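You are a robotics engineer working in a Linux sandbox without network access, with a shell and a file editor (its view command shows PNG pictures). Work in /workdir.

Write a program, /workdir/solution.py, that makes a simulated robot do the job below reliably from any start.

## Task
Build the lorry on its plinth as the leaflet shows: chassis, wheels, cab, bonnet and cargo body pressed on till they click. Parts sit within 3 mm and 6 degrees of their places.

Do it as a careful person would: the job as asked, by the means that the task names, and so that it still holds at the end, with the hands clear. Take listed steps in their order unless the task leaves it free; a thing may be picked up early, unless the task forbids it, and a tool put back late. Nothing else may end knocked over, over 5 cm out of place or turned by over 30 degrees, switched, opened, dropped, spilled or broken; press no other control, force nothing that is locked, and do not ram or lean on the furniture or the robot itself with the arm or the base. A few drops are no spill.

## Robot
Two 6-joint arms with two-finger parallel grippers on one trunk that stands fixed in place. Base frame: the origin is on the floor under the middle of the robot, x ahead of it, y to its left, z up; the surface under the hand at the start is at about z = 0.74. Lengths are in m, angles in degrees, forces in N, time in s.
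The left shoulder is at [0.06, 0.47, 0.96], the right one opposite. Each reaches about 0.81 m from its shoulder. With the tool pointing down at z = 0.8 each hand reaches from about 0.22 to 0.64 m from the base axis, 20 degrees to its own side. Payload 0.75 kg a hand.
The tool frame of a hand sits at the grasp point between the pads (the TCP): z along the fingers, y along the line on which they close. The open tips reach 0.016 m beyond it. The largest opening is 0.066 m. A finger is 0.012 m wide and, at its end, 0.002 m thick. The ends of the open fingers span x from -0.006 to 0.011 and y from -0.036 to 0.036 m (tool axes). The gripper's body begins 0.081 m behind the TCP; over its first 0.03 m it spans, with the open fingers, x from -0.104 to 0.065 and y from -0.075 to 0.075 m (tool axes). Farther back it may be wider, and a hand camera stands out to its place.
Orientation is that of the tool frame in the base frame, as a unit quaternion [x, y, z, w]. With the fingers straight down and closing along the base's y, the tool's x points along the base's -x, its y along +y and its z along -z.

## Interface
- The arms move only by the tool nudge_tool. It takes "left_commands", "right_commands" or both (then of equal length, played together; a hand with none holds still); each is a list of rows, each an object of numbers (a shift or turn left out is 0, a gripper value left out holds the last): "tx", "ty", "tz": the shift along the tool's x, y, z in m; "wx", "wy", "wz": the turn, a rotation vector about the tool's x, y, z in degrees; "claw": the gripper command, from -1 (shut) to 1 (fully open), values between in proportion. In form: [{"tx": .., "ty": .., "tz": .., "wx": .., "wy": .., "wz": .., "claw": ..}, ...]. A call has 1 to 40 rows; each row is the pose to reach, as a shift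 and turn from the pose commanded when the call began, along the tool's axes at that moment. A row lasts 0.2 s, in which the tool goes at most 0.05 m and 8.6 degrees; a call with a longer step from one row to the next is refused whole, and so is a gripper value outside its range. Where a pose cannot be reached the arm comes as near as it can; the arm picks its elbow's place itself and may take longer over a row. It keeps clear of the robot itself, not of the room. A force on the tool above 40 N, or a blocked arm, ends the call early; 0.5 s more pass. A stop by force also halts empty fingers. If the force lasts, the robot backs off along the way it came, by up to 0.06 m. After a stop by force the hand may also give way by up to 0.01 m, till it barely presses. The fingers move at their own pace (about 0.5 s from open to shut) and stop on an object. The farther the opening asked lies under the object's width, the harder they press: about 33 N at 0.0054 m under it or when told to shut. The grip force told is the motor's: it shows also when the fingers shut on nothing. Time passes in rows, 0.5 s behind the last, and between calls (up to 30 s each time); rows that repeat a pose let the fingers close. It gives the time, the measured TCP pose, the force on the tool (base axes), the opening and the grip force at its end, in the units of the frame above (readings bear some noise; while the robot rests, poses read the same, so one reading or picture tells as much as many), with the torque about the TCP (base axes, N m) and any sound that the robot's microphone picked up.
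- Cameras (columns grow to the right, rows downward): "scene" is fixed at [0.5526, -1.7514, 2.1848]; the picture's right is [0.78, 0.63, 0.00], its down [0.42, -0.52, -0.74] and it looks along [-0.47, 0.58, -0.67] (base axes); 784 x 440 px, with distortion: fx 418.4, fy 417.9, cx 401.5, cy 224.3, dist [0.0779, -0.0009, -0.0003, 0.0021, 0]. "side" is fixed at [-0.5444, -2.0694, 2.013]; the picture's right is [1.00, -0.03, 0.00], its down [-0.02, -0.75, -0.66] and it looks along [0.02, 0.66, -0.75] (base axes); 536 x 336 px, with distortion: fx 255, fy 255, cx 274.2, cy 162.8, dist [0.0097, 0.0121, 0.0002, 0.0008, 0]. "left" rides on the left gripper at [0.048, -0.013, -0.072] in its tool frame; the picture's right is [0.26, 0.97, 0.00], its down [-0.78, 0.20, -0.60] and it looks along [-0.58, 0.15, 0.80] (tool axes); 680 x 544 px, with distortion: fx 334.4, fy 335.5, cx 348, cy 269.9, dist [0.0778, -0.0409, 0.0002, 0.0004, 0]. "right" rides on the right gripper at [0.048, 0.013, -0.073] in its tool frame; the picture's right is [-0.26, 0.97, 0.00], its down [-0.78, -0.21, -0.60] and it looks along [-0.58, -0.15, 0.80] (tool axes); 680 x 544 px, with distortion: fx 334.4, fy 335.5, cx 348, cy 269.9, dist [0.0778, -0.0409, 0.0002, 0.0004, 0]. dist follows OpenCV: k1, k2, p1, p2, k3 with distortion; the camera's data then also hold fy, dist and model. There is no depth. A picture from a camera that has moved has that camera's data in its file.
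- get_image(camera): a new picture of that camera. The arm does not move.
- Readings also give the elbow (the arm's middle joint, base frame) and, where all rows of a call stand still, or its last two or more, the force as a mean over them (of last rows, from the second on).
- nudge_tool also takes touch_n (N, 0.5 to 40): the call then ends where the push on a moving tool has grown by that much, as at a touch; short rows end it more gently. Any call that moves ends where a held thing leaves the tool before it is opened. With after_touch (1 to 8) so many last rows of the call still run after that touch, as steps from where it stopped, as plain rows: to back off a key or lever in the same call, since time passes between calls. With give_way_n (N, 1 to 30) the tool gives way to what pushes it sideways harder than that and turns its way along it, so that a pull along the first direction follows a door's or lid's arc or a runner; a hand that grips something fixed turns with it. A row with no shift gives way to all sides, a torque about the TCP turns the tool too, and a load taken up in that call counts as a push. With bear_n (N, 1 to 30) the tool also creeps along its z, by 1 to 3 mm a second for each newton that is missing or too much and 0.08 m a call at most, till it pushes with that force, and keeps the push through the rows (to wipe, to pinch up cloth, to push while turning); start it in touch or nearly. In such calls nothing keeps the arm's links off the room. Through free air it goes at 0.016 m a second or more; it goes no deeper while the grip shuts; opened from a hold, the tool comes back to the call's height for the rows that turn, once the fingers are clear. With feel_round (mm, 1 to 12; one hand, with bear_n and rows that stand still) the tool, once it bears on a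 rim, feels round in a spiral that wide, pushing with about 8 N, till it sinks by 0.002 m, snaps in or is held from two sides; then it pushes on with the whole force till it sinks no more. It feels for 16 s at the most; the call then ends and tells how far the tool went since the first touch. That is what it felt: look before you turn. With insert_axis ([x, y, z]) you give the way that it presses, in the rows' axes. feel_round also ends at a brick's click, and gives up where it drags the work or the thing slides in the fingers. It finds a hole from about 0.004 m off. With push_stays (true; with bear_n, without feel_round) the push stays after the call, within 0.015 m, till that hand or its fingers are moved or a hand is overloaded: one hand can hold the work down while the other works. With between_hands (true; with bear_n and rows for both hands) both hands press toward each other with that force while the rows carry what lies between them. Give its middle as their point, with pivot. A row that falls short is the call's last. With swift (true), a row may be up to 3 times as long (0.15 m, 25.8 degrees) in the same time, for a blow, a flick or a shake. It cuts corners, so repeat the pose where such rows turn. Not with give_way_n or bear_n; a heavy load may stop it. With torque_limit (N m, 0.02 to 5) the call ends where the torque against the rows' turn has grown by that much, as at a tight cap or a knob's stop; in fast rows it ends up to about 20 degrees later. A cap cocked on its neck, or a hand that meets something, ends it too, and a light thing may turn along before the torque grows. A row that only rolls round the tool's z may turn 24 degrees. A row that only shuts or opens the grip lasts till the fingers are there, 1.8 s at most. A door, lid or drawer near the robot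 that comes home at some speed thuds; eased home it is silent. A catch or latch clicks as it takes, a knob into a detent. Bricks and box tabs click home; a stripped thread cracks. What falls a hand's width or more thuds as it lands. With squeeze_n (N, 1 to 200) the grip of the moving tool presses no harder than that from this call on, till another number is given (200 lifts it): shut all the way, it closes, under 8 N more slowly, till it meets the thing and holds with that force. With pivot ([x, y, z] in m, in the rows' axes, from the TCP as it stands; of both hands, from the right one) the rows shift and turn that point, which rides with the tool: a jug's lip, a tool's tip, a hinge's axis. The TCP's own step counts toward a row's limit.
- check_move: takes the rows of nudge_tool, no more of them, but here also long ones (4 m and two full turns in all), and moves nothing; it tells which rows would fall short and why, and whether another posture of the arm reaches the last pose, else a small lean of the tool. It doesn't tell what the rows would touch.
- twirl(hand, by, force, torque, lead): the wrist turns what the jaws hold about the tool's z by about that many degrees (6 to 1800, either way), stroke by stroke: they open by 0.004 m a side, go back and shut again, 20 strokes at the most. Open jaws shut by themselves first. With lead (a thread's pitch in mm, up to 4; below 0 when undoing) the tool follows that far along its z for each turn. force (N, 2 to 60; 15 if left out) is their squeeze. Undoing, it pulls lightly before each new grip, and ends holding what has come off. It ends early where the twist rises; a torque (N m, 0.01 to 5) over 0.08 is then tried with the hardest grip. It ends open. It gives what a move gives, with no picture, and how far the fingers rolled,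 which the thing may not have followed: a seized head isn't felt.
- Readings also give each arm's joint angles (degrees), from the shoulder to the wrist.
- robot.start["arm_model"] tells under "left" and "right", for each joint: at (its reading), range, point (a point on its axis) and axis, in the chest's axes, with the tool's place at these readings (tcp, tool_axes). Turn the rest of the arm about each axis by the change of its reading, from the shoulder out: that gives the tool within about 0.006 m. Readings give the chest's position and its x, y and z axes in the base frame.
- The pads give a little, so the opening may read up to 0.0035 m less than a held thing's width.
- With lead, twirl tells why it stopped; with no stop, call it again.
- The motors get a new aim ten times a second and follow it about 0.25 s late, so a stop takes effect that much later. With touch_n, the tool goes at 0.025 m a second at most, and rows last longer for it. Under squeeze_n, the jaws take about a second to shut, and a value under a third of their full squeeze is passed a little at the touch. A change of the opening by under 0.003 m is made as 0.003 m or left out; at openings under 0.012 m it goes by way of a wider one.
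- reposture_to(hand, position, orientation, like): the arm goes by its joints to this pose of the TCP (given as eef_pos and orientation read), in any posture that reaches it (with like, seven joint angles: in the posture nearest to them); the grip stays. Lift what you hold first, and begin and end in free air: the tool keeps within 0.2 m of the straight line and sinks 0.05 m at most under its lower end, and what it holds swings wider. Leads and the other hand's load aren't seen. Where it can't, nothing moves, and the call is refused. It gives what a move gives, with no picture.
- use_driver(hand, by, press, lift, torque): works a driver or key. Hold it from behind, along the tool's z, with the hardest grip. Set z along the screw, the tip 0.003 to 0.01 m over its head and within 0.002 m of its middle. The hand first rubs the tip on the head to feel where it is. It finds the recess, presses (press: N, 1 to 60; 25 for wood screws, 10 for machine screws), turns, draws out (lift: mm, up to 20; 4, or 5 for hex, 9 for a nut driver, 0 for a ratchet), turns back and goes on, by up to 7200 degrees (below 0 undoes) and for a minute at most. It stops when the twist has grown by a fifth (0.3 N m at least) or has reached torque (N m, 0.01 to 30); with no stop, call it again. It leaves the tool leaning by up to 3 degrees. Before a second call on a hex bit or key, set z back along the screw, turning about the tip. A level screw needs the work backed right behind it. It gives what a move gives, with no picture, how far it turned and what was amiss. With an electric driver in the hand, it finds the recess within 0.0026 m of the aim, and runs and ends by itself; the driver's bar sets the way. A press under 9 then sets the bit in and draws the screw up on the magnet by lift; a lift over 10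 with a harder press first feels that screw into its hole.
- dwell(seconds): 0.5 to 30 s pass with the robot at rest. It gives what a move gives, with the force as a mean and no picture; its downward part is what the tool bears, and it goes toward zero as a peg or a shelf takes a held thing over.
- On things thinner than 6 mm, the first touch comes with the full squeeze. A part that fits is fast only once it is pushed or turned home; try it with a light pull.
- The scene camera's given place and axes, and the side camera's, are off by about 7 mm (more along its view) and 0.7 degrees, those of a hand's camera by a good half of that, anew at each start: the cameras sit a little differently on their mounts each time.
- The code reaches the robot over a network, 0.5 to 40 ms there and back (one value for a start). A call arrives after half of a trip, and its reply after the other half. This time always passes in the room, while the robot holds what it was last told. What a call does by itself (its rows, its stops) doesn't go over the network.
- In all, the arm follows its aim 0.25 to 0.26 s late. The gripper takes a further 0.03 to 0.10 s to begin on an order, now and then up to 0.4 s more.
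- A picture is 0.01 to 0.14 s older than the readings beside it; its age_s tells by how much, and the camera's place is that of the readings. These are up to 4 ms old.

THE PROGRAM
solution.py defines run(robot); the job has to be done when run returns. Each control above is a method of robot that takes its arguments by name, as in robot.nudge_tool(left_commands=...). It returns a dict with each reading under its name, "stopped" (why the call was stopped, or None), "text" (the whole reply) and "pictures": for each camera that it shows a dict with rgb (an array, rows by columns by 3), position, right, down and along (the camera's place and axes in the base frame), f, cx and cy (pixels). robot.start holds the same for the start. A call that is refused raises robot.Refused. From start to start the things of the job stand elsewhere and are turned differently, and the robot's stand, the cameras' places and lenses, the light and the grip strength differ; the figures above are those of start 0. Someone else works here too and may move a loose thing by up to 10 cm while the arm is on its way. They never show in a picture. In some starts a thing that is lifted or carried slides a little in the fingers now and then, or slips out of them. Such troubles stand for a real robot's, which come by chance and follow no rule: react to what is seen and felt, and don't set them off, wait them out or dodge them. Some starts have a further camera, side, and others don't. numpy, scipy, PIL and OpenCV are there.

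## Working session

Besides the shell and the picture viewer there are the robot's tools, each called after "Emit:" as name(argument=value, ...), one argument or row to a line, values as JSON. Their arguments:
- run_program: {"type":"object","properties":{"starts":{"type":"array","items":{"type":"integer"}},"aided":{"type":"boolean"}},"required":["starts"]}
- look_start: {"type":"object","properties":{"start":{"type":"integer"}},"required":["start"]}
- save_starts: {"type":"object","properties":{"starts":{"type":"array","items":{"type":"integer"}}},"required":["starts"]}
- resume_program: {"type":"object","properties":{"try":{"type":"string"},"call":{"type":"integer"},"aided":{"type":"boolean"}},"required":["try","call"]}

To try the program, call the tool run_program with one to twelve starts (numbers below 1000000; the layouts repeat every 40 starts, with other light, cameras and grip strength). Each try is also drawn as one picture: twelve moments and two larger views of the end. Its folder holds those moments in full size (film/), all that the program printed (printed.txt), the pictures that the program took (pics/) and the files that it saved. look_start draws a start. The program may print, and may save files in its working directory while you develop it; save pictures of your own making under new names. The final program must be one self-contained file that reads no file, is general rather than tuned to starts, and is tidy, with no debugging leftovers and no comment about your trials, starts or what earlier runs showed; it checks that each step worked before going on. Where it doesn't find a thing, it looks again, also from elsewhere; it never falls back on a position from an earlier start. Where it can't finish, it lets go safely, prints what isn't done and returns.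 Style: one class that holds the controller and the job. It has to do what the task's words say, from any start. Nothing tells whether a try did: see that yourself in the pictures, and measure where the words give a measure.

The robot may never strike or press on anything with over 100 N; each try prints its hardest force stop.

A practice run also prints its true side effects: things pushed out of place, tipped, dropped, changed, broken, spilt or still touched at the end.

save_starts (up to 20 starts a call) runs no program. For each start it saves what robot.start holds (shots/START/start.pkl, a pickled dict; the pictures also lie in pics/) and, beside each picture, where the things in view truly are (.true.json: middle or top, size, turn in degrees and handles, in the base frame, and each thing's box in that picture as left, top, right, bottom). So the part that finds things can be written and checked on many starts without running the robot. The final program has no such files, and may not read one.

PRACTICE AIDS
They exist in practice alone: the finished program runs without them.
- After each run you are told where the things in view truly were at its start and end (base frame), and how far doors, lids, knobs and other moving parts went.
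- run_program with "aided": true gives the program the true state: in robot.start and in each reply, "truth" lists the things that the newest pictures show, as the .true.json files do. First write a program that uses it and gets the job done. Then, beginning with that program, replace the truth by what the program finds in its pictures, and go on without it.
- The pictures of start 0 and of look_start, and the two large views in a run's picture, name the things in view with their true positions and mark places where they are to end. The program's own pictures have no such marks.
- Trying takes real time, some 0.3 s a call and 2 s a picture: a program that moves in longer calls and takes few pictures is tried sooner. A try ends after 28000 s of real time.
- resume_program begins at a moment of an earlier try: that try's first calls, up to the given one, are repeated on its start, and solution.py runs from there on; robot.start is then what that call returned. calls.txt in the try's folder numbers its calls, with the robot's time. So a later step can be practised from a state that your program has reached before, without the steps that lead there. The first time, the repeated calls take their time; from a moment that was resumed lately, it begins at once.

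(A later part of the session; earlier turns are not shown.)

```bash
cd /workdir; cat src/e_state.py
```

```text
# ---------------------------------------------------------------- the controller and the job

# How far an arm may be off: its joints' zeros, their sag, its camera's seat, and its joints in the present posture.
CALIBRATION = np.radians([1.5, 1, 1, 2.5, 2, 2.5] + [0.01, 0.5, 0.5, 0.3, 0.3, 0.01]
                         + [0.17] * 3 + [0.4] * 3 + [0.12] * 6)
VIEW_NOISE = np.array([0.0003] * 3 + [0.001] * 3)
# How a part slips in the fingers, a slab slides and a part tumbles: millimetres and degrees.
SLIP, SLIDE, TUMBLE = np.array([[[4, 0.4, 4], [2, 16, 2]], [[10, 10, 0.1], [0.02, 0.02, 3]], [[3, 3, 3], [8, 8, 8]]])
GOOD_FIT = 0.45
WIDE_FIT = ((20, (10, 6, 4)), (9, (3, 2)), (4, (1.4, 1)))
WIDEST_FIT = ((32, (18, 12, 8)),) + WIDE_FIT
FINE_FIT = ((10, (5, 3, 2)), (4, (1.4, 1)))
# Views of the left mat, mirrored for the right one: offset, direction, distance and the wrist's spin.
MAT_VIEWS = [((0, 0, 0), (0.4, 0, -1), 0.44, 0), ((0, 0, 0), (0.3, -0.4, -1), 0.38, 100),
             ((0, 0.02, 0), (0.35, 0.2, -1), 0.38, -100), ((0.07, 0.05, 0), (0.35, 0, -1), 0.29, 0),
             ((-0.07, 0.04, 0), (-0.1, 0, -1), 0.29, 0), ((0, -0.23, 0), (0.35, -0.55, -1), 0.38, 40)]
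LARGE = 0.09
# Rounds of a search by colours: how many points of a part count, how many poses are kept and how far they are varied.
SIFTINGS = [(30, 120, 0.12), (60, 60, 0.06), (60, 30, 0.03), (150, 16, 0.015), (150, 12, 0.008)]
HOVER, LIFT, PICK_PLAY, DROP_PLAY, BLOCKED = 0.045, 0.03, 0.005, 0.0, 0.0035
REGRASP_COST, HANDOVER_COST, EASY_MEETING, AWKWARD = 7, 3, 4, 5
# The plinth is towed before the cab covers the chassis, and no nearer than the seats allow. Before these steps:
# how far the left arm may have to stretch to the rear axle, and how far the plinth may come forward of the mats.
TOWS, NEAREST_STATION = {1: (0.675, 0.08), 4: (0.578, 0.11), 7: (0.578, 0.133)}, 0.38
# Pushing it back: the bumper's edge, the fingers' edge and opening, and how far it can go sideways for each metre.
BUMPER, FINGER_EDGE, PUSHING_WIDTH, SIDEWAYS = (-0.144, 0, 0.0228), np.array([0.0105, 0, 0.0057]), 0.06, 0.13
# Views of one spot: direction, mirrored for the right arm, and the wrist's spin.
SPOT_VIEWS = [((0.35, 0, -1), 0), ((0.2, -0.6, -1), 100), ((-0.1, 0.45, -1), -100)]
# The rising forces of a press and of the hand that braces against it, and the newtons that meet a metre of slip.
CLICK_FORCES, BRACE_FORCES, SLIP_STIFFNESS = (8, 14, 19, 24, 28, 32, 32), (8, 16, 22, 27), 700
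# In newtons: the squeeze on a mat's edges, the drag of a mat and of the plinth, and the downward push in towing.
SQUEEZE, DRAGS, BEARING = 17, (7.5, 14), 8
# How far the command may run ahead of a creeping hand: along its way, at the mouth of a hole, and sideways.
LEADS = 0.007, 0.003, 0.007
PARK = np.array([0, -22, 118, 0, 80, 0.0])


class LorryBuilder:
    """Finds the parts with the hand cameras, and fits them one by one in the leaflet's order."""

    def __init__(self, robot):
        self.robot = robot
        self.forms = {kind: shape(solids) for kind, solids in kit_solids().items()}
        self.forms.update(blade=shape(finger_solids()[:1]), knuckle=shape(finger_solids()[1:], 0.1),
                          hand=shape(hand_solids(), 9),
                          forearm=shape([box(span(45), span(45), (0, 300), 'finger')], 9))
        for name, side in (('left', 1), ('right', -1)):
            self.forms[name + ' mat'] = shape(mat_solids(side))
            self.forms[name + ' stands'] = shape(mat_solids(side)[1:], 9)
        self.platform = shape([box((-400, 180), span(600), (600, 840), 'finger')], 9), np.eye(4)
        self.furniture = [(shape(solids, 9), pose((0.34, 0.32, TABLE))) for solids in furniture_solids()]
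        self.table = self.furniture[0]
        self.finger_skin = np.vstack([skin(finger_solids()[:1], 3.5), skin(finger_solids()[1:], 10)])
        self.hand_skin = skin(hand_solids(), 14)
        self.hand_corners = (points := self.hand_balls(0.01)[0])[ConvexHull(points).vertices]
        for kind in PINCHES:
            form = self.forms[kind]
            form.aspects, form.rests, form.grasps = aspects(form), rests(form, kind in ROUND), self.grasps(kind)
        self.covariance = np.diag(np.tile(CALIBRATION, 2) ** 2)
        self.pokes = downward_turns()
        self.bodies, self.mats, self.parts, self.plinth = [], [], [], None
        self.snaps, self.pops, self.sprung, self.undone = 0, 0, np.zeros((2, 3)), []
        self.random = np.random.default_rng(0)
        self.scatter = np.vstack([np.zeros(3), self.random.normal(size=(400, 3))])
        self.arms = self.left, self.right = [
            Record(name=name, side=side, slot=slot, calibration=np.zeros(24), mount=camera_mount(side), command=None,
                   lag=np.array([[-0.15, -1.5, -0.45, -0.1, -0.3, -0.2], [0.15, -0.05, 0.4, 0.1, 0.2, 0.2]]),
                   q=PARK, parent=None, claw=1.0, held=None, grip=0.0, adrift=True)
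            for name, side, slot in (('left', 1, 0), ('right', -1, 24))]
        for arm in self.arms:
            tools = offering_poses()
            costs = self.awkwardness(arm, tools, 0 * Z) + 8 * (tools[:, 2, 3] - tools[0, 2, 3])
            arm.offers = tools[costs < 6], costs[costs < 6]
        self.read(robot.start)

    # ------------------------------------------------------------ what is known: arms, cameras and bodies

    def read(self, reply):
        self.reply = reply
        for arm in self.arms:
            turned = Rotation.from_quat(reply[arm.name + '_orientation']).as_matrix()
            arm.reading = pose(reply[arm.name + '_eef_pos'], turned)
            q = fused(arm.side, arm.reading, np.delete(reply[arm.name + '_joint angles'], 2) - JOINT_ZERO)
            self.fade(arm, np.linalg.norm(q - arm.q))
            arm.q, arm.width, arm.force = q, reply[arm.name + '_gripper_width'], np.array(reply[arm.name + '_force'])
        for sound in re.findall(r'heard:.*', reply['text']):
            self.snaps += sound.count('snap') + sound.count('click')
            self.pops += sound.count('pop')
            for body in [part for part in self.parts if part.clicked and 'pop' in sound]:
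                self.sprung = [apply(inverse(self.plinth.T) @ self.tool(arm), PINCH_POINT) for arm in self.arms]
                self.shake(body, 0.8, 1)

    def fade(self, arm, degrees):
        """Forgets an arm's error in its last posture as it moves away from that."""
        k, kept = arm.slot + np.arange(18, 24), np.exp(-degrees / 60)
        arm.calibration[18:] *= kept
        self.covariance[k] *= kept
        self.covariance[:, k] *= kept
        self.covariance[k, k] += (1 - kept ** 2) * CALIBRATION[18:] ** 2

    @staticmethod
    def fail(reason):
        raise RuntimeError(reason)

    def other(self, arm):
        return self.right if arm is self.left else self.left

    def misreading(self, arm, q):
        zero, sag, _, present = np.degrees(arm.calibration).reshape(4, 6)
        return zero + sag * gravity_load(arm.side, q) + present

    def tool(self, arm, q=None):
        """Where the tool truly is at a reading."""
        q = arm.q if q is None else q
        return forward(arm.side, q + self.misreading(arm, q)).tool

    def joints(self, arm, T):
        """The reading at which the tool truly is at T."""
        q = joints_for(arm.side, T)
        return q - self.misreading(arm, q)

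    def add_body(self, kind):
        body = Record(kind=kind, form=self.forms[kind], slot=len(self.covariance), parent=None, T=np.eye(4),
                      found=False, hidden=False, sure=False, fitted=False, clicked=False, refused=False,
                      slid=False, score=0.0, seen=0, presses=0, shunned=0.0, home=None)
        self.covariance = block_diag(self.covariance, np.eye(6))
        self.bodies.append(body)
        return body

    def doubt(self, body, millimetres, degrees):
        """Restarts a body's uncertainty, in its parent's axes."""
        k = slice(body.slot, body.slot + 6)
        self.covariance[k], self.covariance[:, k] = 0, 0
        self.covariance[k, k] = np.diag(np.r_[np.ones(3) * millimetres / 1000, np.radians(np.ones(3) * degrees)] ** 2)

    def shake(self, body, millimetres, degrees):
        """Adds to a body's uncertainty."""
        k = np.arange(6) + body.slot
        self.covariance[k, k] += np.r_[np.ones(3) * millimetres / 1000, np.radians(np.ones(3) * degrees)] ** 2

    def where(self, thing):
        """The pose of a body, or of an arm's tool."""
        if not hasattr(thing, 'form'):
            return self.tool(thing)
        return thing.T if thing.parent is None else self.where(thing.parent) @ thing.T

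    def rides(self, thing, carrier):
        return thing is not None and (thing is carrier or self.rides(thing.parent, carrier))

    def middle(self, body):
        return apply(self.where(body), centre(body.form))

    def attach(self, body, parent):
        """Lets a body ride on an arm, on another body or on nothing from now on."""
        T = self.where(body)
        body.parent, body.T = parent, np.eye(4)
        body.T = inverse(self.where(body)) @ T
        for arm in self.arms:
            arm.held = body if arm is parent else None if arm.held is body else arm.held

    def items(self, but=()):
        return [(b.form, self.where(b)) for b in self.bodies if b.found and not any(b is other for other in but)]

    def correct(self, change):
        for arm in self.arms:
            arm.calibration += change[arm.slot:arm.slot + 24]
        for body in self.bodies:
            pivot = pose(apply(body.T, centre(body.form)))
            body.T = pivot @ step(change[body.slot:body.slot + 6]) @ inverse(pivot) @ body.T

    # ------------------------------------------------------------ looking

    def look(self, arms):
        """A view from each of the arms, once they are at rest."""
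        self.read(self.robot.dwell(seconds=0.5))
        views = list(map(develop, [self.robot.get_image(camera=arm.name)['pictures'][arm.name] for arm in arms]))
        for arm, view in zip(arms, views):
            view.arm, view.q, view.opening, view.other = arm, arm.q, arm.width, self.limbs(self.other(arm))
            view.error, view.noise, view.camera = np.zeros(6), VIEW_NOISE, None
            fingers = np.median(view.tones[-100:-40, np.r_[10:60, -60:-10]], (0, 1))
            view.cast[1:] = (fingers - TONES[PAINTS.index('finger')])[1:]
        return views

    def camera(self, view):
        if view.camera is not None:
            return view.camera
        return self.tool(view.arm, view.q) @ step(view.error) @ view.arm.mount @ step(view.arm.calibration[12:18])

    def fingers(self, T, opening):
        return [(self.forms[name], T @ pose(Y * flip * opening / 2, np.diag([1, flip, 1])))
                for flip in (1, -1) for name in ('blade', 'knuckle')]

    def scene(self, view, column=0, size=0):
        """All that a view shows, in the camera's axes, and (with size) how it moves there as the state changes."""
        arm, to_camera = view.arm, inverse(self.camera(view))
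        tool = inverse(arm.mount @ step(arm.calibration[12:18]))
        items = self.fingers(tool, view.opening)
        items += [(form, to_camera @ T) for form, T in view.other + [self.table, self.platform]]
        owners = [arm, None, arm] + [None] * (len(items) - 3)
        for body in self.bodies:
            if body.found and not body.hidden:
                items.append((body.form, tool @ body.T if body.parent is arm else to_camera @ self.where(body)))
                owners.append(body)
        if not size:
            return items, owners
        on_hand = np.zeros((6, size))
        on_hand[:, arm.slot + 12:arm.slot + 18] = -np.eye(6)
        in_room = on_hand - adjoint(to_camera) @ self.arm_rates(arm, view.q, size)
        in_room[:, column:column + 6] = -adjoint(tool)
        rates = []
        for owner, (_, T) in zip(owners, items):
            rates.append(on_hand if self.rides(owner, arm) else in_room)
            while owner is not None and owner is not arm:
                own = np.zeros((6, size))
                if hasattr(owner, 'form'):
                    T = T @ inverse(owner.T)
                    own[:, owner.slot:owner.slot + 6] = adjoint(T @ pose(apply(owner.T, centre(owner.form))))
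                else:
                    own = adjoint(to_camera) @ self.arm_rates(owner, owner.q, size)
                rates[-1], owner = rates[-1] + own, owner.parent
        return items, owners, rates

    def arm_rates(self, arm, q, size):
        chain, rates = forward(arm.side, q + self.misreading(arm, q)), np.zeros((6, size))
        twists = np.c_[np.cross(chain.points, chain.axes), chain.axes].T
        rates[:, arm.slot:arm.slot + 24] = np.c_[twists, twists * gravity_load(arm.side, q), np.zeros((6, 6)), twists]
        return rates

    def balance(self, view):
        """Takes the picture's exposure and colour cast from the surfaces that should show in it."""
        uv = pixel_grid((0, 0), view.size, 16)
        paint = cast(self.scene(view)[0], np.zeros(3), sight(view, uv)).paint
        known = np.isin(paint, [PAINTS.index(name) for name in ('mat', 'slate', 'olive', 'tan')]) & usable(view, uv)
        if known.sum() > 30:
            view.cast = np.median(sample(view.tones, uv[known]) - TONES[paint[known]], 0)

    def edge_terms(self, views, reach, only):
        """For each view and thing in it: its edge points' candidates, and how they move with the state."""
        terms, first = [], len(self.covariance)
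        for k, view in enumerate(views):
            items, owners, rates = self.scene(view, first + 6 * k, first + 6 * len(views))
            chosen = [i for i, owner in enumerate(owners)
                      if owner is not None and (only is None or self.rides(owner, only))]
            edges = outline(view, items, chosen, 3.0)
            if len(edges.uv):
                offsets, merits = edge_candidates(view, edges, reach)
                motion = edge_rates(view, edges)
                terms += [
                    Record(owner=owners[i], offsets=offsets[m], merits=merits[m], motion=motion[m], rates=rates[i])
                    for i in chosen if (m := edges.item == i).any()]
        return terms

    def adjust(self, views, schedule=FINE_FIT, only=None):
        """Fits the arms' calibration and all poses, or only one body's pose, to the edges in the views."""
        first = len(self.covariance)
        prior = block_diag(self.covariance, *[np.diag(view.noise ** 2) for view in views])
        moved = np.concatenate([np.zeros(first)] + [view.error for view in views])
        free = np.arange(len(prior)) if only is None else only.slot + np.arange(6)
        information = np.linalg.inv(prior[np.ix_(free, free)])
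        for reach, blurs in schedule:
            for view in views if only is None else ():
                self.balance(view)
            terms, change = self.edge_terms(views, reach, only), np.zeros(len(prior))
            for blur in np.repeat(blurs, 3):
                matrix, pull = information.copy(), -information @ moved[free]
                for term in terms:
                    aim, term.trust = assign(term.offsets, term.merits, term.motion @ (term.rates @ change), blur)
                    faith = np.clip(term.trust.mean() * 6 - 1.2, 0.02, 1)
                    weights = term.trust * faith / blur ** 2 / (1 + len(aim) / 80)
                    rates, weighted = term.rates[:, free], term.motion.T * weights
                    matrix += rates.T @ (weighted @ term.motion @ rates)
                    pull += rates.T @ (weighted @ aim)
                change[free] = np.linalg.solve(matrix, pull)
            self.correct(change)
            moved += change
            for view, error in zip(views, moved[first:].reshape(-1, 6)):
                view.error = error.copy()
        if only is None:
            self.covariance = np.linalg.inv(matrix)[:first, :first]
        for body in self.bodies if only is None else [only]:
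            body.seen, score = self.agreement(body, [term for term in terms if self.rides(term.owner, body)])
            kept = 0 if only else max(1 - body.seen / 100, 0)
            body.score = kept * body.score + (1 - kept) * score

    @staticmethod
    def agreement(body, terms):
        """The number of a body's edge points and their mean trust; a long body has to agree both along and across."""
        trust = np.concatenate([np.zeros(0)] + [term.trust for term in terms])
        score = trust.sum() / (len(trust) + 1)
        if terms and body.form.size > 0.15:
            pulls = np.vstack([term.motion @ term.rates[:, body.slot:body.slot + 3] for term in terms])
            pulls = (pulls @ body.T[:3, :2]) ** 2
            pulls /= pulls.sum(1, keepdims=True) + 1e-9
            score = min(score, *(trust @ pulls + 20 * score) / (pulls.sum(0) + 20) + 0.06)
        return len(trust), score

    def search(self, body, views):
        """Fits a body from other poses near its own, and keeps one that is the more clearly better the farther off."""
        held = any(body is arm.held for arm in self.arms)
        spread = SLIP if held else TUMBLE if body.kind in PINCHES else SLIDE
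        pivot, start, seen = pose(PINCH_POINT if held else apply(body.T, centre(body.form))), body.T, body.seen
        best = max(body.score, 0.38 * (spread is SLIDE)) ** 2 * seen, start
        self.doubt(body, *spread)
        for shift, angles in self.random.normal(size=(10, 2, 3)) * spread:
            body.T = pivot @ step(np.r_[shift / 1000, np.radians(angles)]) @ inverse(pivot) @ start
            self.adjust(views, WIDE_FIT, only=body)
            merit = body.score ** 2 * min(body.seen, seen) / (1.12 + 1.4 * np.linalg.norm(gap(start, body.T)[3:]))
            best = max(best, (merit, body.T), key=lambda fit: fit[0])
            if body.score > GOOD_FIT + 0.05 and best[1] is body.T:
                break
        body.T = best[1]
        self.doubt(body, *spread / 3)

    def observe(self, arms, schedule=FINE_FIT, suspects=()):
        """Fits all to a view from each of the arms; suspects that fit badly are tried in other poses."""
        views = self.look(arms)
        for view in views:
            view.noise = VIEW_NOISE / 5
            self.fade(view.arm, 1)
        self.adjust(views, schedule)
        for body in suspects:
            if body.score < GOOD_FIT and body.seen > 40:
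                self.search(body, views)
                self.adjust(views)
        for view in views:
            view.camera = self.camera(view)
        return views
```

```bash
cd /workdir; cat src/g_move.py
```

```text
    # ------------------------------------------------------------ moving

    def play(self, tracks):
        """Sends (arm, commanded poses) tracks in step; tells whether they ran to their end."""
        length = max(len(poses) for _, poses in tracks)
        for begin in range(0, length, 40):
            rows, ends = {}, []
            for arm, poses in tracks:
                poses = [poses[min(k, len(poses) - 1)] for k in range(begin, min(begin + 40, length))]
                shifts = [gap(arm.command, T) * ([1] * 3 + [180 / np.pi] * 3) for T in poses]
                rows[arm.name + '_commands'] = [
                    dict(zip(('tx', 'ty', 'tz', 'wx', 'wy', 'wz'), map(float, v)), claw=arm.claw) for v in shifts]
                ends.append(poses[-1])
            self.read(self.robot.nudge_tool(**rows))
            text, stopped = self.reply['text'], self.reply['stopped']
            for (arm, _), end in zip(tracks, ends):
                arm.command = arm.reading if stopped else end
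                arm.adrift |= bool(stopped) or 'out of reach' in text
            if stopped:
                return False
        return True

    def drive(self, tracks):
        """Plays tracks that have to run to their end."""
        if not self.play([(arm, self.bridged(arm.command, poses)) for arm, poses in tracks]):
            self.fail(self.reply['stopped'])

    def lead(self, arm, q, drift):
        """How far the command has to lead soft joints that drift up (1), down (-1) or not at all."""
        sag = np.array([[[0, 0.85, 0.2, 0.2, 0.2, 0]], [[0, 0.3, 0.2, 0.2, 0.2, 0]]]) * gravity_load(arm.side, q)
        falling, rising = arm.lag[:, None] - sag
        return (rising + falling) / 2 + drift * (rising - falling) / 2

    def track(self, arm, waypoints, pace, force=np.zeros(3)):
        """Commanded poses that take the readings through the waypoints, and the joints' drift at the end."""
        path = [arm.q]
        for q in waypoints:
            tools = forward(arm.side, np.linspace(path[-1], q, 9)).tool
            strides = np.linalg.norm(np.reshape([gap(A, B) for A, B in zip(tools, tools[1:])], (-1, 2, 3)), axis=2)
            path += list(np.linspace(path[-1], q, int(8 * (strides / [0.032, 0.11]).max() / pace) + 2)[1:])
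        drifts = [np.zeros(6)]
        for change in np.diff(path, axis=0):
            drifts.append(np.clip(drifts[-1] + change / 0.1, -1, 1))
        path, drifts = np.array(path[1:] + path[-1:] * 2), np.array(drifts[1:] + drifts[-1:] + drifts[:1])
        commands = path + self.lead(arm, path, drifts) + give(arm.side, path, force, TIP)
        return forward(arm.side, commands).tool, drifts[-2]

    @staticmethod
    def bridged(start, poses):
        """The poses, with others in between wherever a row would be too long."""
        rows = [start]
        for T in poses:
            last, v = rows[-1], gap(rows[-1], T)
            count = int(max(np.linalg.norm(v[:3]) / 0.048, np.linalg.norm(v[3:]) / 0.145)) + 1
            rows += [last @ step(v * k / count) for k in range(1, count + 1)]
        return rows[1:]

    def follow(self, arm, waypoints, pace=1.0, learn=True):
        poses, drift = self.track(arm, waypoints, pace)
        self.drive([(arm, poses)])
        if learn:
            arm.lag += 0.3 * np.clip(waypoints[-1] - arm.q, -0.4, 0.4) * np.array([drift == -1, drift == 1])

    def line(self, arm, T):
        """Waypoints of the straight way to T, as far as the arm reaches."""
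        start = self.tool(arm)
        v = gap(start, T)
        count = int(np.linalg.norm(v[:3]) / 0.012) + 1
        q = self.joints(arm, np.array([start @ step(v * k / count) for k in range(1, count + 1)]))
        return list(q[np.cumprod(joint_room(q) > -4) > 0]) or [arm.q]

    def settle(self, arm, T, within):
        """Goes straight to a pose nearby, and corrects until the readings agree; tells whether the way was free.

        Small corrections spare the shoulder, which sticks the most."""
        way, least = unit(gap(self.tool(arm), T)[:3]), np.inf
        for rounds in range(6):
            error, change = gap(self.tool(arm), T), self.joints(arm, T) - arm.q
            off, turned = np.linalg.norm(error.reshape(2, 3), axis=1)
            least = min(least, np.linalg.norm(error[:3] - way * min(error[:3] @ way, 0)))
            if off < within and turned < 0.018 or rounds > (2 if least > BLOCKED else 4):
                break
            if rounds and abs(change[1]) < 0.6:
                rates = point_rates(arm.side, arm.q, PINCH_POINT) * np.repeat([1, 0.06], 3)[:, None]
                self.follow(arm, [arm.q + np.linalg.lstsq(rates * (np.arange(6) != 1), rates @ change, None)[0]], 0.4)
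            else:
                self.follow(arm, self.line(arm, T), 0.4)
        return least < BLOCKED

    def open_to(self, arm, width):
        arm.claw = float(np.clip(2 * width / FULL_OPENING - 1, -1, 1))
        self.drive([(arm, [arm.command] * 2)])

    def park(self, arm):
        """Takes an arm out of the way; there, an absolute move makes its commanded pose known again."""
        if arm.command is not None and np.abs(arm.q - PARK).max() > 4:
            self.travel(arm, PARK)
        if arm.adrift:
            arm.command, arm.adrift = forward(arm.side, PARK).tool, False
            self.read(self.robot.reposture_to(
                hand=arm.name, position=arm.command[:3, 3].tolist(), like=np.insert(PARK, 2, 0).tolist(),
                orientation=Rotation.from_matrix(arm.command[:3, :3]).as_quat().tolist()))

    def exert(self, arm, T, force, point):
        """Pushes with a point of the tool, so that the tool keeps the pose T for all that its joints give."""
        q = self.joints(arm, T)[None]
        bend = give(arm.side, q, force, point)
        command = forward(arm.side, q + bend + self.lead(arm, q, np.clip(bend / 0.2, -1, 1))).tool[0]
        self.drive([(arm, [arm.command @ step(gap(arm.command, command) / 2), command, command])])

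    def push(self, arm, way, point, forces):
        """Pushes along a way, harder and harder, till it clicks or gives way; level pushes slant down, never up."""
        start, extra, sounds = self.tool(arm), np.zeros(3), self.snaps + self.pops
        slanted = way - Z * 0.25 * (1 + way[2])
        for force in forces:
            shift = self.tool(arm)[:3, 3] - start[:3, 3]
            ahead, slip = way * (shift @ way), shift - way * (shift @ way)
            if self.snaps + self.pops > sounds or np.linalg.norm(ahead + 0.6 * slip) > 0.008:
                break
            wanted = slanted * force - SLIP_STIFFNESS * slip
            self.exert(arm, pose(ahead) @ start, wanted + extra, point)
            extra = np.clip(extra + 0.6 * np.clip(wanted + arm.force, -5, 5), -10, (10, 10, -10 * way[2]))

    def lean(self, arm, degrees):
        """Sets the joints' aims so far from where they would rest."""
        q = arm.q[None]
        way = gap(arm.command, forward(arm.side, q + self.lead(arm, q, 0) + degrees).tool[0])
        shares = np.linspace(0, 1, int(np.linalg.norm(way[:3]) / 0.012) + 2)[1:]
        self.drive([(arm, [arm.command @ step(way * share) for share in shares])])

    def relax(self, arm, force=np.zeros(3)):
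        self.lean(arm, give(arm.side, arm.q, force, PINCH_POINT))

    def band(self, arm):
        """The middle and the half width of the leads within which an arm's joints stick."""
        middle, edge = self.lead(arm, np.array([arm.q] * 2), np.c_[0:2])
        return middle, 0.85 * (edge - middle)

    def steer(self, arm, point, wanted, bias):
        """The plain shift of the command that makes the sticking joints move a point as wanted, and their changes."""
        rates, (middle, half) = point_rates(arm.side, arm.q, point), self.band(arm)
        lead, shift = np.clip(joints_for(arm.side, arm.command) - arm.q - middle - bias, -half, half), np.zeros(3)
        for reach in (0.002, 0.001, 0.0005, 0.0002):
            shifts = shift + reach * self.scatter
            leads = lead + shifts @ np.linalg.inv(rates)[:, :3].T
            changes = leads - (1 - CREEPING) * np.clip(leads, -half, half)
            errors = (changes @ rates.T - np.r_[wanted, 0, 0, 0]) * np.repeat([1, 0.04], 3)
            k = ((errors ** 2).sum(1) + 0.01 * (shifts ** 2).sum(1)).argmin()
            shift = shifts[k]
        return shift, changes[k]

    def creep(self, arm, T, point, way, entry):
        """Edges a point of the tool along a way to where it is at T; where it catches, from entry on, it circles."""
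        heading = np.linalg.solve(point_rates(arm.side, arm.q, point), np.r_[way, 0, 0, 0])
        self.lean(arm, self.band(arm)[1] * np.clip(heading * 0.03, -0.8, 0.8))
        across, bias, offset, mark, stuck, free = np.linalg.svd(way[None])[2][1:], 0.0, 0.0, np.inf, 0, 0.0
        slack, sounds = (arm.command - arm.reading)[:3, 3], self.snaps + self.pops
        for _ in range(160):
            error, q = apply(T, point) - apply(self.tool(arm), point), arm.q
            left, lead, stuck = error @ way, (arm.command - arm.reading)[:3, 3] @ way, stuck + 1
            aside, clear, inside = error - way * left, left > entry + 0.002, left < entry - 0.003
            if left < mark - 0.0007:
                offset = -aside if stuck > 9 and not clear else offset
                free = lead if left > entry or mark > 1 else min(lead, free + 0.001)
                mark, stuck = left, 0
            angle = np.sqrt(5.5 * max(stuck - 7, 0)) * (not clear)
            self.trace(left, aside, (lead - free) * 1000, -arm.force @ way, stuck)  # dev
            arrived = left < (0.0015 if stuck > 3 else -0.001)
            blocked = angle > 15 or stuck > 15 and (clear or not entry)
            if arrived or blocked or self.snaps + self.pops > sounds:
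                break
            aside = aside + offset + np.array([np.cos(angle), np.sin(angle)]) @ across * angle * 0.00013
            ahead = 0.0014 if inside else 0.001 * np.clip(1.5 - np.linalg.norm(aside) / 0.001, 0.4, 1)
            shift, changes = self.steer(arm, point, aside * (0.25 if inside else 0.5) + way * ahead, bias)
            strain = across @ ((arm.command - arm.reading)[:3, 3] + shift - slack) @ across
            shift -= strain * (1 - LEADS[2] / max(np.linalg.norm(strain), LEADS[2]))
            shift -= way * max(lead + shift @ way - free - LEADS[not (clear or inside)] - 0.0001 * stuck, 0)
            self.drive([(arm, [pose(shift) @ arm.command])])
            bias = np.clip(bias + 0.3 * (changes - arm.q + q), -0.4, 0.4)
        self.drive([(arm, [pose(way * min(free - lead, 0)) @ arm.command])])

    # ------------------------------------------------------------ keeping clear

    def limbs(self, arm, q=None):
        """An arm's fingers, hand and forearm as obstacles."""
        q = arm.q if q is None else q
        chain = forward(arm.side, q + self.misreading(arm, q))
        along = Rotation.align_vectors([chain.points[3] - chain.points[2]], [Z])[0].as_matrix()
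        return self.fingers(chain.tool, arm.width) + [
            (self.forms['hand'], chain.tool), (self.forms['forearm'], pose(chain.points[2], along))]

    def obstacles(self, but=()):
        return self.furniture + [self.platform] + self.items(but)

    def hand_balls(self, width):
        """The hand as balls in the tool's axes; they grow with the distance from the fingertips."""
        finger = self.finger_skin + Y * width / 2
        points = np.vstack([finger, finger * [1, -1, 1], self.hand_skin])
        return points, np.interp(-points[:, 2], [0.0, 0.04, 0.1], [0, 0.002, 0.006])

    def room(self, arm, q, width, items, limit=0.008, load=None):
        """The least gap between the items and an arm, with the body that it holds, at each of many readings."""
        chain = forward(arm.side, q + self.misreading(arm, q))
        points, radii = self.hand_balls(width)
        if load:
            extra = apply(load.T, load.form.points[load.form.lottery < 0.25])
            points, radii = np.vstack([points, extra]), np.r_[radii, np.zeros(len(extra))]
        forearms = pose(chain.points[:, 2], chain.axes[:, 3, :, None] * -arm.side * Z)
        return np.minimum(clearance(items, chain.tool, points, radii, limit),
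                          clearance(items, forearms, np.linspace(0 * Z, FOREARM * Z, 8), 0.04, limit))

    def route(self, arm, q):
        """Waypoints of the lowest clear way to a reading, with the hand drawn back at its ends if need be; or none."""
        items, options = self.obstacles([arm.held]) + self.limbs(self.other(arm)), []
        for backs in ((0, 0), (0, 0.07), (0.07, 0), (0.07, 0.07)):
            ends = [self.joints(arm, self.tool(arm, end) @ pose(-Z * back)) if back else end
                    for end, back in zip((arm.q, q), backs)]
            if any(back and joint_room(end) < -3 for end, back in zip(ends, backs)):
                continue
            for height in (0, 0.05, 0.1, 0.16, 0.22):
                top = self.tool(arm, np.array(ends))[:, 2, 3].max() + height
                route = [arm.q, ends[0]] + [self.raised(arm, end, top) for end in ends if height] + [ends[1], q]
                route = route[:1] + [b for a, b in zip(route, route[1:]) if a is not b]
                path = np.vstack([np.linspace(a, b, int(np.abs(b - a).max() / 1.5) + 2)
                                  for a, b in zip(route, route[1:])])
                gaps = self.room(arm, path, arm.width, items, 0.025, arm.held)
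                tips = self.tool(arm, path)[:, :3, 3]
                wanted = np.minimum(*[gaps[k] - 0.002 + 0.15 * np.linalg.norm(tips - tips[k], axis=1) for k in (0, -1)])
                if gaps.min() > min(gaps[0], gaps[-1], 0.002) - 0.001:
                    options.append(((gaps - np.minimum(wanted, 0.024)).min(), route))
                    if options[-1][0] > 0:
                        break
            if options:
                return max(options, key=lambda option: option[0])[1][1:]
        return []

    def travel(self, arm, q):
        """Goes a clear way to a reading; if there is none, by way of the parking place or with the other arm parked."""
        route = self.route(arm, q)
        if not route:
            mover = self.other(arm) if q is PARK else arm
            self.follow(mover, self.route(mover, PARK) or self.fail('no clear way'))
        self.follow(arm, route or self.route(arm, q) or self.fail('no clear way'))

    def raised(self, arm, q, level):
        """A reading with the tool above where it is at q: straight up as far as it reaches, then from the shoulder."""
        T = self.tool(arm, q)
        for share in (1, 0.7, 0.4, 0):
            higher = self.joints(arm, pose(Z * share * (level - T[2, 3])) @ T)
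            if joint_room(higher) > -3 and np.abs(higher - q).max() < 50:
                break
        reach = np.hypot(T[0, 3] - 0.06, T[1, 3] - 0.47 * arm.side)
        return higher - np.eye(6)[1] * np.degrees((1 - share) * (level - T[2, 3]) / reach)

    def face(self, arm, target, sights, turned=0.0, avoid=()):
        """Makes the camera look at a point, by the cheapest sight that the arm can take; tells whether it could."""
        lens, tools, costs = arm.mount @ pose(rotation=turn(X, 16)), [], []
        for direction, distance, cost in sights:
            rolls = Rotation.align_vectors([direction], [Z])[0].as_matrix() @ about(Z, np.arange(0, 360, 15))
            tools += list(pose(target - direction * distance, rolls) @ inverse(lens))
            costs += [cost] * len(rolls)
        q = self.joints(arm, np.array(tools))
        costs = costs + 0.7 * np.abs(q[:, 3]) + 0.5 * np.abs(q[:, 5] - turned) + 1e4 * (joint_room(q) < 4)
        items = self.obstacles([arm.held]) + self.limbs(self.other(arm)) + list(avoid)
        for some in np.array_split(np.argsort(costs)[:(costs < 1e4).sum()], 20):
            clear = some[self.room(arm, q[some], arm.width, items, 0.03, arm.held) > 0.029] if len(some) else some
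            route = self.route(arm, q[clear[0]]) if len(clear) else []
            if route:
                self.follow(arm, route)
                return True
        return False

    def watch(self, holder, carrier, T):
        """Brings the free hand to where it sees a part go onto its carrier at T; returns the arms that see it."""
        arm, body, spot = self.other(holder), holder.held, (T @ holder.held.T)[:3, 3]
        marks = [apply(self.where(thing), thing.form.points) for thing in (body, carrier)]
        marks = [points[np.argsort(np.linalg.norm(points - spot, axis=1) * self.random.random(len(points)))[:120]]
                 for points in marks]
        items, own = self.items() + self.limbs(holder), unit(spot - (T @ holder.mount)[:3, 3])
        directions = [turn(Z, heading) @ turn(Y, dip) @ X for heading in range(0, 360, 20) for dip in (22, 36, 50)]
        merits = []
        for direction in directions:
            eye = spot - direction * 0.2
            shown = [(cast(items, eye, unit(points - eye)).t > np.linalg.norm(points - eye, axis=1) - 0.001).mean()
                     for points in marks]
            merits.append(np.sqrt(np.prod(np.add(shown, 0.01))) * (0.3 + np.linalg.norm(np.cross(direction, own))))
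        sights = [(direction, distance, 300 * (1 - merit / max(merits)) + 900 * distance)
                  for direction, merit in zip(directions, merits) for distance in (0.17, 0.21, 0.26, 0.32)]
        ahead = [limb for back in (0, HOVER) for limb in self.limbs(holder, self.joints(holder, T @ pose(-Z * back)))]
        self.open_freely(arm, FULL_OPENING)
        return [holder, arm] if self.face(arm, spot, sights, avoid=ahead) else [holder]

    def back_off(self, arm):
        """Draws the hand back along its fingers or upward, whichever is clearer."""
        T, items = self.tool(arm), self.obstacles([arm.held])
        ways = [self.line(arm, pose(way * HOVER) @ T) for way in (-T[:3, 2], unit(Z - T[:3, 2]), Z)]
        gaps = [self.room(arm, np.array(way), arm.width, items, 0.005, arm.held).min() + 5e-4 * len(way)
                for way in ways]
        self.follow(arm, ways[int(np.argmax(gaps))], 0.3, learn=False)

    def open_freely(self, arm, width):
        """Opens or shuts an empty hand, drawing it back first where the fingers lack room."""
        for _ in range(2):
            if self.room(arm, arm.q[None], width, self.obstacles())[0] < 0.005:
                self.back_off(arm)
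        self.open_to(arm, width)
```

```bash
cd /workdir; cat src/h_plan.py; cat dev/t_job.py; cat /tmp/t_sub.py; cat dev/mk.sh
```

```text
    # ------------------------------------------------------------ choosing grasps

    def grasps(self, kind):
        """All tool poses, in a part's axes, that pinch it and touch it nowhere else."""
        form, rows = self.forms[kind], []
        for point, axis, width, cost in PINCHES[kind]:
            along = X if axis is Z else -Z
            turns = about(axis, np.arange(0, 360, 7.5)) @ np.array([np.cross(axis, along), axis, along]).T
            turns = np.concatenate([turns, turns @ turn(Z, 180)])
            tools, width = pose(np.array(point) / 1000 - turns @ PINCH_POINT, turns), width / 1000
            tools = tools[clearance([(form, np.eye(4))], tools, PAD + Y * (width / 2 - 0.0005), 0.0, 0.002) < 0.0004]
            for play, back in ((0.002, 0), (0.009, 0), (0.009, 0.012), (0.009, 0.025)):
                points, radii = self.hand_balls(min(width + play, FULL_OPENING))
                tools = tools[clearance([(form, np.eye(4))], tools, points - Z * back, radii / 2, 0.001) > 0]
            rows += [(T, width, cost) for T in tools]
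        tools, widths, costs = map(np.array, zip(*rows))
        spins = np.arange(0, 360, 15 if kind in ROUND else 180 if kind in REVERSIBLE else 360)
        return Record(tools=tools, widths=widths, costs=costs, twins=pose(rotation=about(Z, spins)))

    def awkwardness(self, arm, tools, lift):
        """A cost for each of many grasping poses, from the joints' limits, the tool's slant and the table."""
        costs = np.full(tools.shape[:-2], np.inf)
        wrist = tools[..., :3, 3] - tools[..., :3, 2] * HAND - [0.06, 0.47 * arm.side, 0.96]
        above = (tools[..., 2, 2] < 0.2) & (np.linalg.norm(wrist, axis=-1) < UPPER_ARM + FOREARM)
        above[above] = tools[above][:, 2, 3] + (tools[above][:, 2, :3] @ self.hand_corners.T).min(-1) > TABLE
        tools = tools[above]
        way = np.stack([tools, pose(lift) @ tools, tools @ pose(-Z * HOVER)])
        q = joints_for(arm.side, way) - np.degrees(arm.calibration[:6])
        margins = np.minimum(q - JOINT_LOW, JOINT_HIGH - q).min(0)
        strain = (np.exp(-np.maximum(margins, 0) / [8, 8, 18, 15, 10, 10]) * [1, 1, 2, 1, 1.5, 1]).sum(-1)
        costs[above] = np.where(margins.min(-1) > 0, strain + 2 * (1 + tools[:, 2, 2]), np.inf)
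        return costs

    def ratings(self, arm, body, T, lift, play):
        """For each grasp of a part posed at T: its cost, and the like-looking turn of the part that it needs."""
        grasps, items = body.form.grasps, self.obstacles([body])
        tools = T @ grasps.twins @ grasps.tools[:, None]
        costs, checked = self.awkwardness(arm, tools, lift), np.zeros(tools.shape[:2], bool)
        rows = np.arange(len(costs))
        for _ in range(6):
            twin = costs.argmin(1)
            due = np.isfinite(costs[rows, twin]) & ~checked[rows, twin]
            for width in set(grasps.widths[due]):
                k = np.flatnonzero(due & (grasps.widths == width))
                at = tools[k, twin[k]]
                way = np.stack([at, pose(lift / 3) @ at] + [at @ pose(-Z * back) for back in (0.015, 0.03, HOVER)], 1)
                gaps = self.room(arm, self.joints(arm, way.reshape(-1, 4, 4)), opening_for(width, play), items, 0.006)
                gaps = gaps.reshape(len(k), -1).min(1)
                costs[k, twin[k]] += np.where(gaps > 0, 3 * (1 - gaps / 0.006) ** 2, np.inf)
                checked[k, twin[k]] = True
        costs[~checked] = np.inf
        return Record(costs=costs.min(1), twins=grasps.twins[costs.argmin(1)])

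    def grasp(self, body, arm, k, start, end, cost):
        """One of a part's grasps, with the like-looking turns in which the part is taken up and put down."""
        grasps = body.form.grasps
        return Record(arm=arm, tool=grasps.tools[k], width=grasps.widths[k], start=start, end=end, cost=cost,
                      stop=None, onward=None)

    def best_grasp(self, body, starts, ends):
        """The cheapest grasp of either arm, given both arms' ratings at the start and at the end."""
        totals = np.array([start.costs + end.costs for start, end in zip(starts, ends)])
        totals += body.form.grasps.costs + body.shunned
        a, k = np.unravel_index(totals.argmin(), totals.shape)
        return self.grasp(body, self.arms[a], k, starts[a].twins[k], ends[a].twins[k], totals[a, k])

    def both_ratings(self, body, T, lift, play):
        return [self.ratings(arm, body, T, lift, play) for arm in self.arms]

    def free_spots(self, body):
        """A few level places, well within an arm's reach and rather not in a slab's way, with room for a part."""
        grid, radius = pixel_grid((0.28, -0.56), (0.6, 0.6), 0.02), body.form.size / 2
        levels = np.array([self.ground(grid + way * radius * 0.8) for way in unit(pixel_grid((-1, -1), (2, 2), 1))])
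        points = np.c_[grid, levels[0] + 0.017]
        others = [(other.form, self.where(other)) for other in self.parts if other.found and other is not body]
        stands = [(self.forms[arm.name + ' stands'], mat.T) for arm, mat in zip(self.arms, self.mats)]
        gaps = clearance(others + stands, pose(points), np.zeros((1, 3)), radius, 0.05)
        inside = np.abs(grid[:, 0] - self.table[1][0, 3]) < 0.17 - radius
        good = (np.ptp(levels, axis=0) == 0) & (levels[0] < TABLE + 0.01) & (gaps > 0.004) & inside
        lanes = (levels[0] == TABLE) & (grid[:, 1] > self.mats[1].T[1, 3] - 0.18 - radius)
        spots, reaches = [], [np.linalg.norm(grid - [0.06, 0.47 * arm.side], axis=1) for arm in self.arms]
        for stretch in (np.maximum(*reaches) * 3, *np.abs(np.subtract(reaches, 0.4))):
            worth = np.where(good, gaps - 0.25 * stretch - 0.15 * lanes, -np.inf)
            for _ in range(3):
                if np.isfinite(worth.max()):
                    spots.append(points[worth.argmax()] - Z * 0.017)
                    worth[np.linalg.norm(grid - spots[-1][:2], axis=1) < 0.06] = -np.inf
        return spots

    def stops(self, body):
        """Poses in which a part can be set down on the table."""
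        form, spots, poses = body.form, self.free_spots(body), []
        for R, height in form.rests:
            turns = about(Z, np.arange(0, 360, 360 if body.kind in ROUND and abs(R[2, 2]) > 0.9 else 15)) @ R
            poses += [T for spot in spots for T in pose(spot + Z * height, turns) @ pose(-centre(form))]
        return np.array(poses)

    def crowding(self, first, width, seconds, widths):
        """A cost for each of many grasps of a second hand, from how near it comes to a first one on the same part."""
        items, gaps = self.fingers(first, width + 0.003) + [(self.forms['hand'], first)], np.zeros(len(seconds))
        for other in set(widths):
            k = np.flatnonzero((widths == other) & (seconds[:, :3, 2] @ first[:3, 2] < 0.4))
            gaps[k] = clearance(items, seconds[k], *self.hand_balls(other + 0.003), 0.008)
        return np.where(gaps > 0.002, 4 * (1 - gaps / 0.008) ** 2, np.inf)

    def meeting(self, body, giver, first, second):
        """The cost and the giver's pose of the best place in the air where a part passes from one grasp to another."""
        taker, across, items = self.other(giver), inverse(first) @ second, self.obstacles([body])
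        tools, costs = giver.offers
        costs = costs + self.awkwardness(taker, tools @ across, 0 * Z)
        costs += 1.5 * (np.abs(tools[:, 1, 3] - self.plinth.T[1, 3]) < 0.1)
        order = np.argsort(costs)[:min(np.isfinite(costs).sum(), 200)]
        if not len(order):
            return np.inf, None
        tools, load = tools[order], Record(T=inverse(first), form=body.form)
        gaps = [self.room(arm, self.joints(arm, T @ pose(-Z * back)), 0.04, items, 0.025, held)
                for arm, T, held in ((giver, tools, load), (taker, tools @ across, None)) for back in (0, HOVER)]
        costs = np.where(np.min(gaps, 0) > 0.02, costs[order], np.inf)
        return costs.min(), tools[costs.argmin()]

    def relay(self, body, starts, ends):
        """The cheapest way to a part's goal on which it passes from hand to hand, once or twice."""
        grasps = body.form.grasps
        own, twins = grasps.costs + body.shunned, grasps.twins[::1 + 2 * (body.kind in ROUND)]
        firsts, lasts = (np.array([rating.costs + own for rating in both]) for both in (starts, ends))
        ks = np.unique(np.concatenate([shortlist(grasps.tools, costs, 22) for costs in [*firsts, *lasts]]
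                                      + [shortlist(grasps.tools, own + 3 * self.random.random(len(own)), 30)]))
        seconds, widths = (twins @ grasps.tools[ks, None]).reshape(-1, 4, 4), np.repeat(grasps.widths[ks], len(twins))
        links = np.array([self.crowding(grasps.tools[k], grasps.widths[k], seconds, widths) for k in ks])
        links = np.array([links.reshape(len(ks), len(ks), -1) + HANDOVER_COST] * 2)
        firsts, lasts, checked, best = firsts[:, ks], lasts[:, ks], set(), Record(cost=np.inf)
        for _ in range(24):
            passes, chains = links.min(3), []
            for a in (0, 1):
                once = firsts[a, :, None] + passes[a]
                for totals in (once + lasts[1 - a], (once + own[ks])[..., None] + passes[1 - a] + lasts[a]):
                    chains.append((totals.min(), a, np.unravel_index(totals.argmin(), totals.shape)))
            cost, a, chain = min(chains)
            if cost >= best.cost:
                break
            hops = [((a + n) % 2, i, j, links[(a + n) % 2, i, j].argmin())
                    for n, (i, j) in enumerate(zip(chain, chain[1:]))]
            for b, i, j, t in set(hops) - checked:
                extra = self.meeting(body, self.arms[b], grasps.tools[ks[i]], twins[t] @ grasps.tools[ks[j]])[0]
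                extra = max(extra - EASY_MEETING, 0)
                links[b, i, j, t] += extra
                cost += extra
                checked.add((b, i, j, t))
            if cost < best.cost:
                best = last = self.grasp(body, self.arms[a], ks[chain[0]], starts[a].twins[ks[chain[0]]], None, cost)
                for b, _, j, t in hops:
                    last.onward = self.grasp(body, self.arms[1 - b], ks[j], twins[t], ends[1 - b].twins[ks[j]], 0)
                    last = last.onward
        return best

    def plan(self, body, starts, ends):
        """The grasp that takes a part to its goal: directly, by way of the other hand, or by way of the table."""
        grasps, best = body.form.grasps, self.best_grasp(body, starts, ends)
        if best.cost > REGRASP_COST:
            best = min(best, self.relay(body, starts, ends), key=lambda grasp: grasp.cost)
        if best.cost < REGRASP_COST or not self.free_spots(body):
            return best
        stops, tools = self.stops(body), grasps.twins[::1 + 2 * (body.kind in ROUND)] @ grasps.tools[:, None]
        at = [np.array([self.awkwardness(arm, stop @ tools, Z * LIFT).min(1) for stop in stops]) + grasps.costs
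              for arm in self.arms]

        def onward(picks, up):
            """The cost from a stop to the goal; one more stop is dear, less so upright and for an arm in reach."""
            return np.min([(costs + np.minimum(end.costs, 40 - 10 * up + 5 * np.isinf(end.costs).all())).min(-1)
                           for costs, end in zip(picks, ends)], 0)

        totals = np.min([(costs + start.costs).min(1) for costs, start in zip(at, starts)], 0)
        totals += onward(at, stops[:, 2, 2:3])
        for k in np.argsort(totals)[:10]:
            if totals[k] + REGRASP_COST / 2 >= best.cost:
                break
            drops, picks = (self.both_ratings(body, stops[k], Z * LIFT, play) for play in (DROP_PLAY, PICK_PLAY))
            option = self.best_grasp(body, starts, drops)
            option.cost += onward([pick.costs + grasps.costs for pick in picks], stops[k, 2, 2]) + REGRASP_COST / 2
            if option.cost < best.cost:
                best, best.stop = option, stops[k]
        return best

    def fingertip_pose(self, arm, point, normal, carried=(), shift=np.eye(4)):
        """The cost and the pose of the best way to put the shut fingertips to a surface that then moves by a shift."""
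        corners = TIP_CORNERS @ np.swapaxes(self.pokes, 1, 2)
        weights = np.exp(((corners @ normal).min(1, keepdims=True) - corners @ normal) / 0.0005)
        tools = pose(point - np.einsum('nk,nki->ni', weights, corners) / weights.sum(1)[:, None], self.pokes)
        costs = np.maximum(*[self.awkwardness(arm, T @ tools, Z * LIFT) for T in (np.eye(4), shift)])
        costs += 1.5 * (1 + tools[:, :3, 2] @ normal)
        order = np.argsort(costs)[:min(np.isfinite(costs).sum(), 300)]
        if not len(order):
            return np.inf, None
        tools, costs = tools[order], costs[order]
        checks = [(pose(normal * 0.004), self.obstacles(), 0.004)]
        checks += [(pose(normal * 0.006 + Z * level), self.obstacles(), 0.006) for level in (LIFT / 2, LIFT)]
        checks += [(pose(Z * level), self.limbs(self.other(arm)), 0.035) for level in (0, LIFT + 0.006)]
        if carried:
            checks += [(step(gap(np.eye(4), shift) * share), self.obstacles(carried), 0.003) for share in (0.3, 0.6, 1)]
        for T, items, limit in checks:
            gaps = self.room(arm, self.joints(arm, T @ tools), 0.0, items, limit)
            costs += np.where(gaps > 0.3 * limit, 3 * (1 - gaps / limit) ** 2, np.inf)
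        return costs.min(), tools[costs.argmin()]
def run(robot):
    b = Dev(robot)
    try:
        b.build()
    except Exception:
        b.write(traceback.format_exc()); print(traceback.format_exc()[-300:])
    b.finish()
LIMIT = 8
class Dev2(Dev):
    def skips(s, index): return index not in (0,1,2,3,4,7)
    def take(s, body, grasp, lift):
        k = s.parts.index(body)
        s.fake = k in (1, 3, 7) and not getattr(s, 'hit%d' % k, 0); setattr(s, 'hit%d' % k, 1); s.faked_rise = 0
        try: super().take(body, grasp, lift)
        finally: s.fake = False
    def seize(s, body, grasp):
        super().seize(body, grasp)
        if s.fake and body.kind == 'wheel':
            arm = grasp.arm
            s.open_to(arm, opening_for(grasp.width, 0.004)); s.faked_rise = 0.012
            s.settle(arm, pose(Z * s.faked_rise) @ s.tool(arm), 0.001)
            s.open_to(arm, 0); s.note('faked slide, width %.1f of %.1f' % (arm.width * 1e3, arm.grip * 1e3))
    def has_slipped(s, arm):
        return getattr(s, 'fake', False) or Dev.has_slipped(arm)
    def put_back(s, arm, start, way):
        s.note('put back'); T = start @ arm.held.T; body = arm.held
        super().put_back(arm, pose(-Z * s.faked_rise) @ start, way)
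def run(robot):
    b = Dev2(robot); b.fake = False
    try:
        b.build()
    except Exception:
        b.write(traceback.format_exc()); print(traceback.format_exc()[-300:])
    b.finish()
#!/bin/sh
# builds solution.py = src + harness + given test
cat /workdir/dev/harness.py "$1" > /tmp/t2.py && python3 /workdir/dev/build.py /tmp/t2.py && python3 -m py_compile /workdir/solution.py
```

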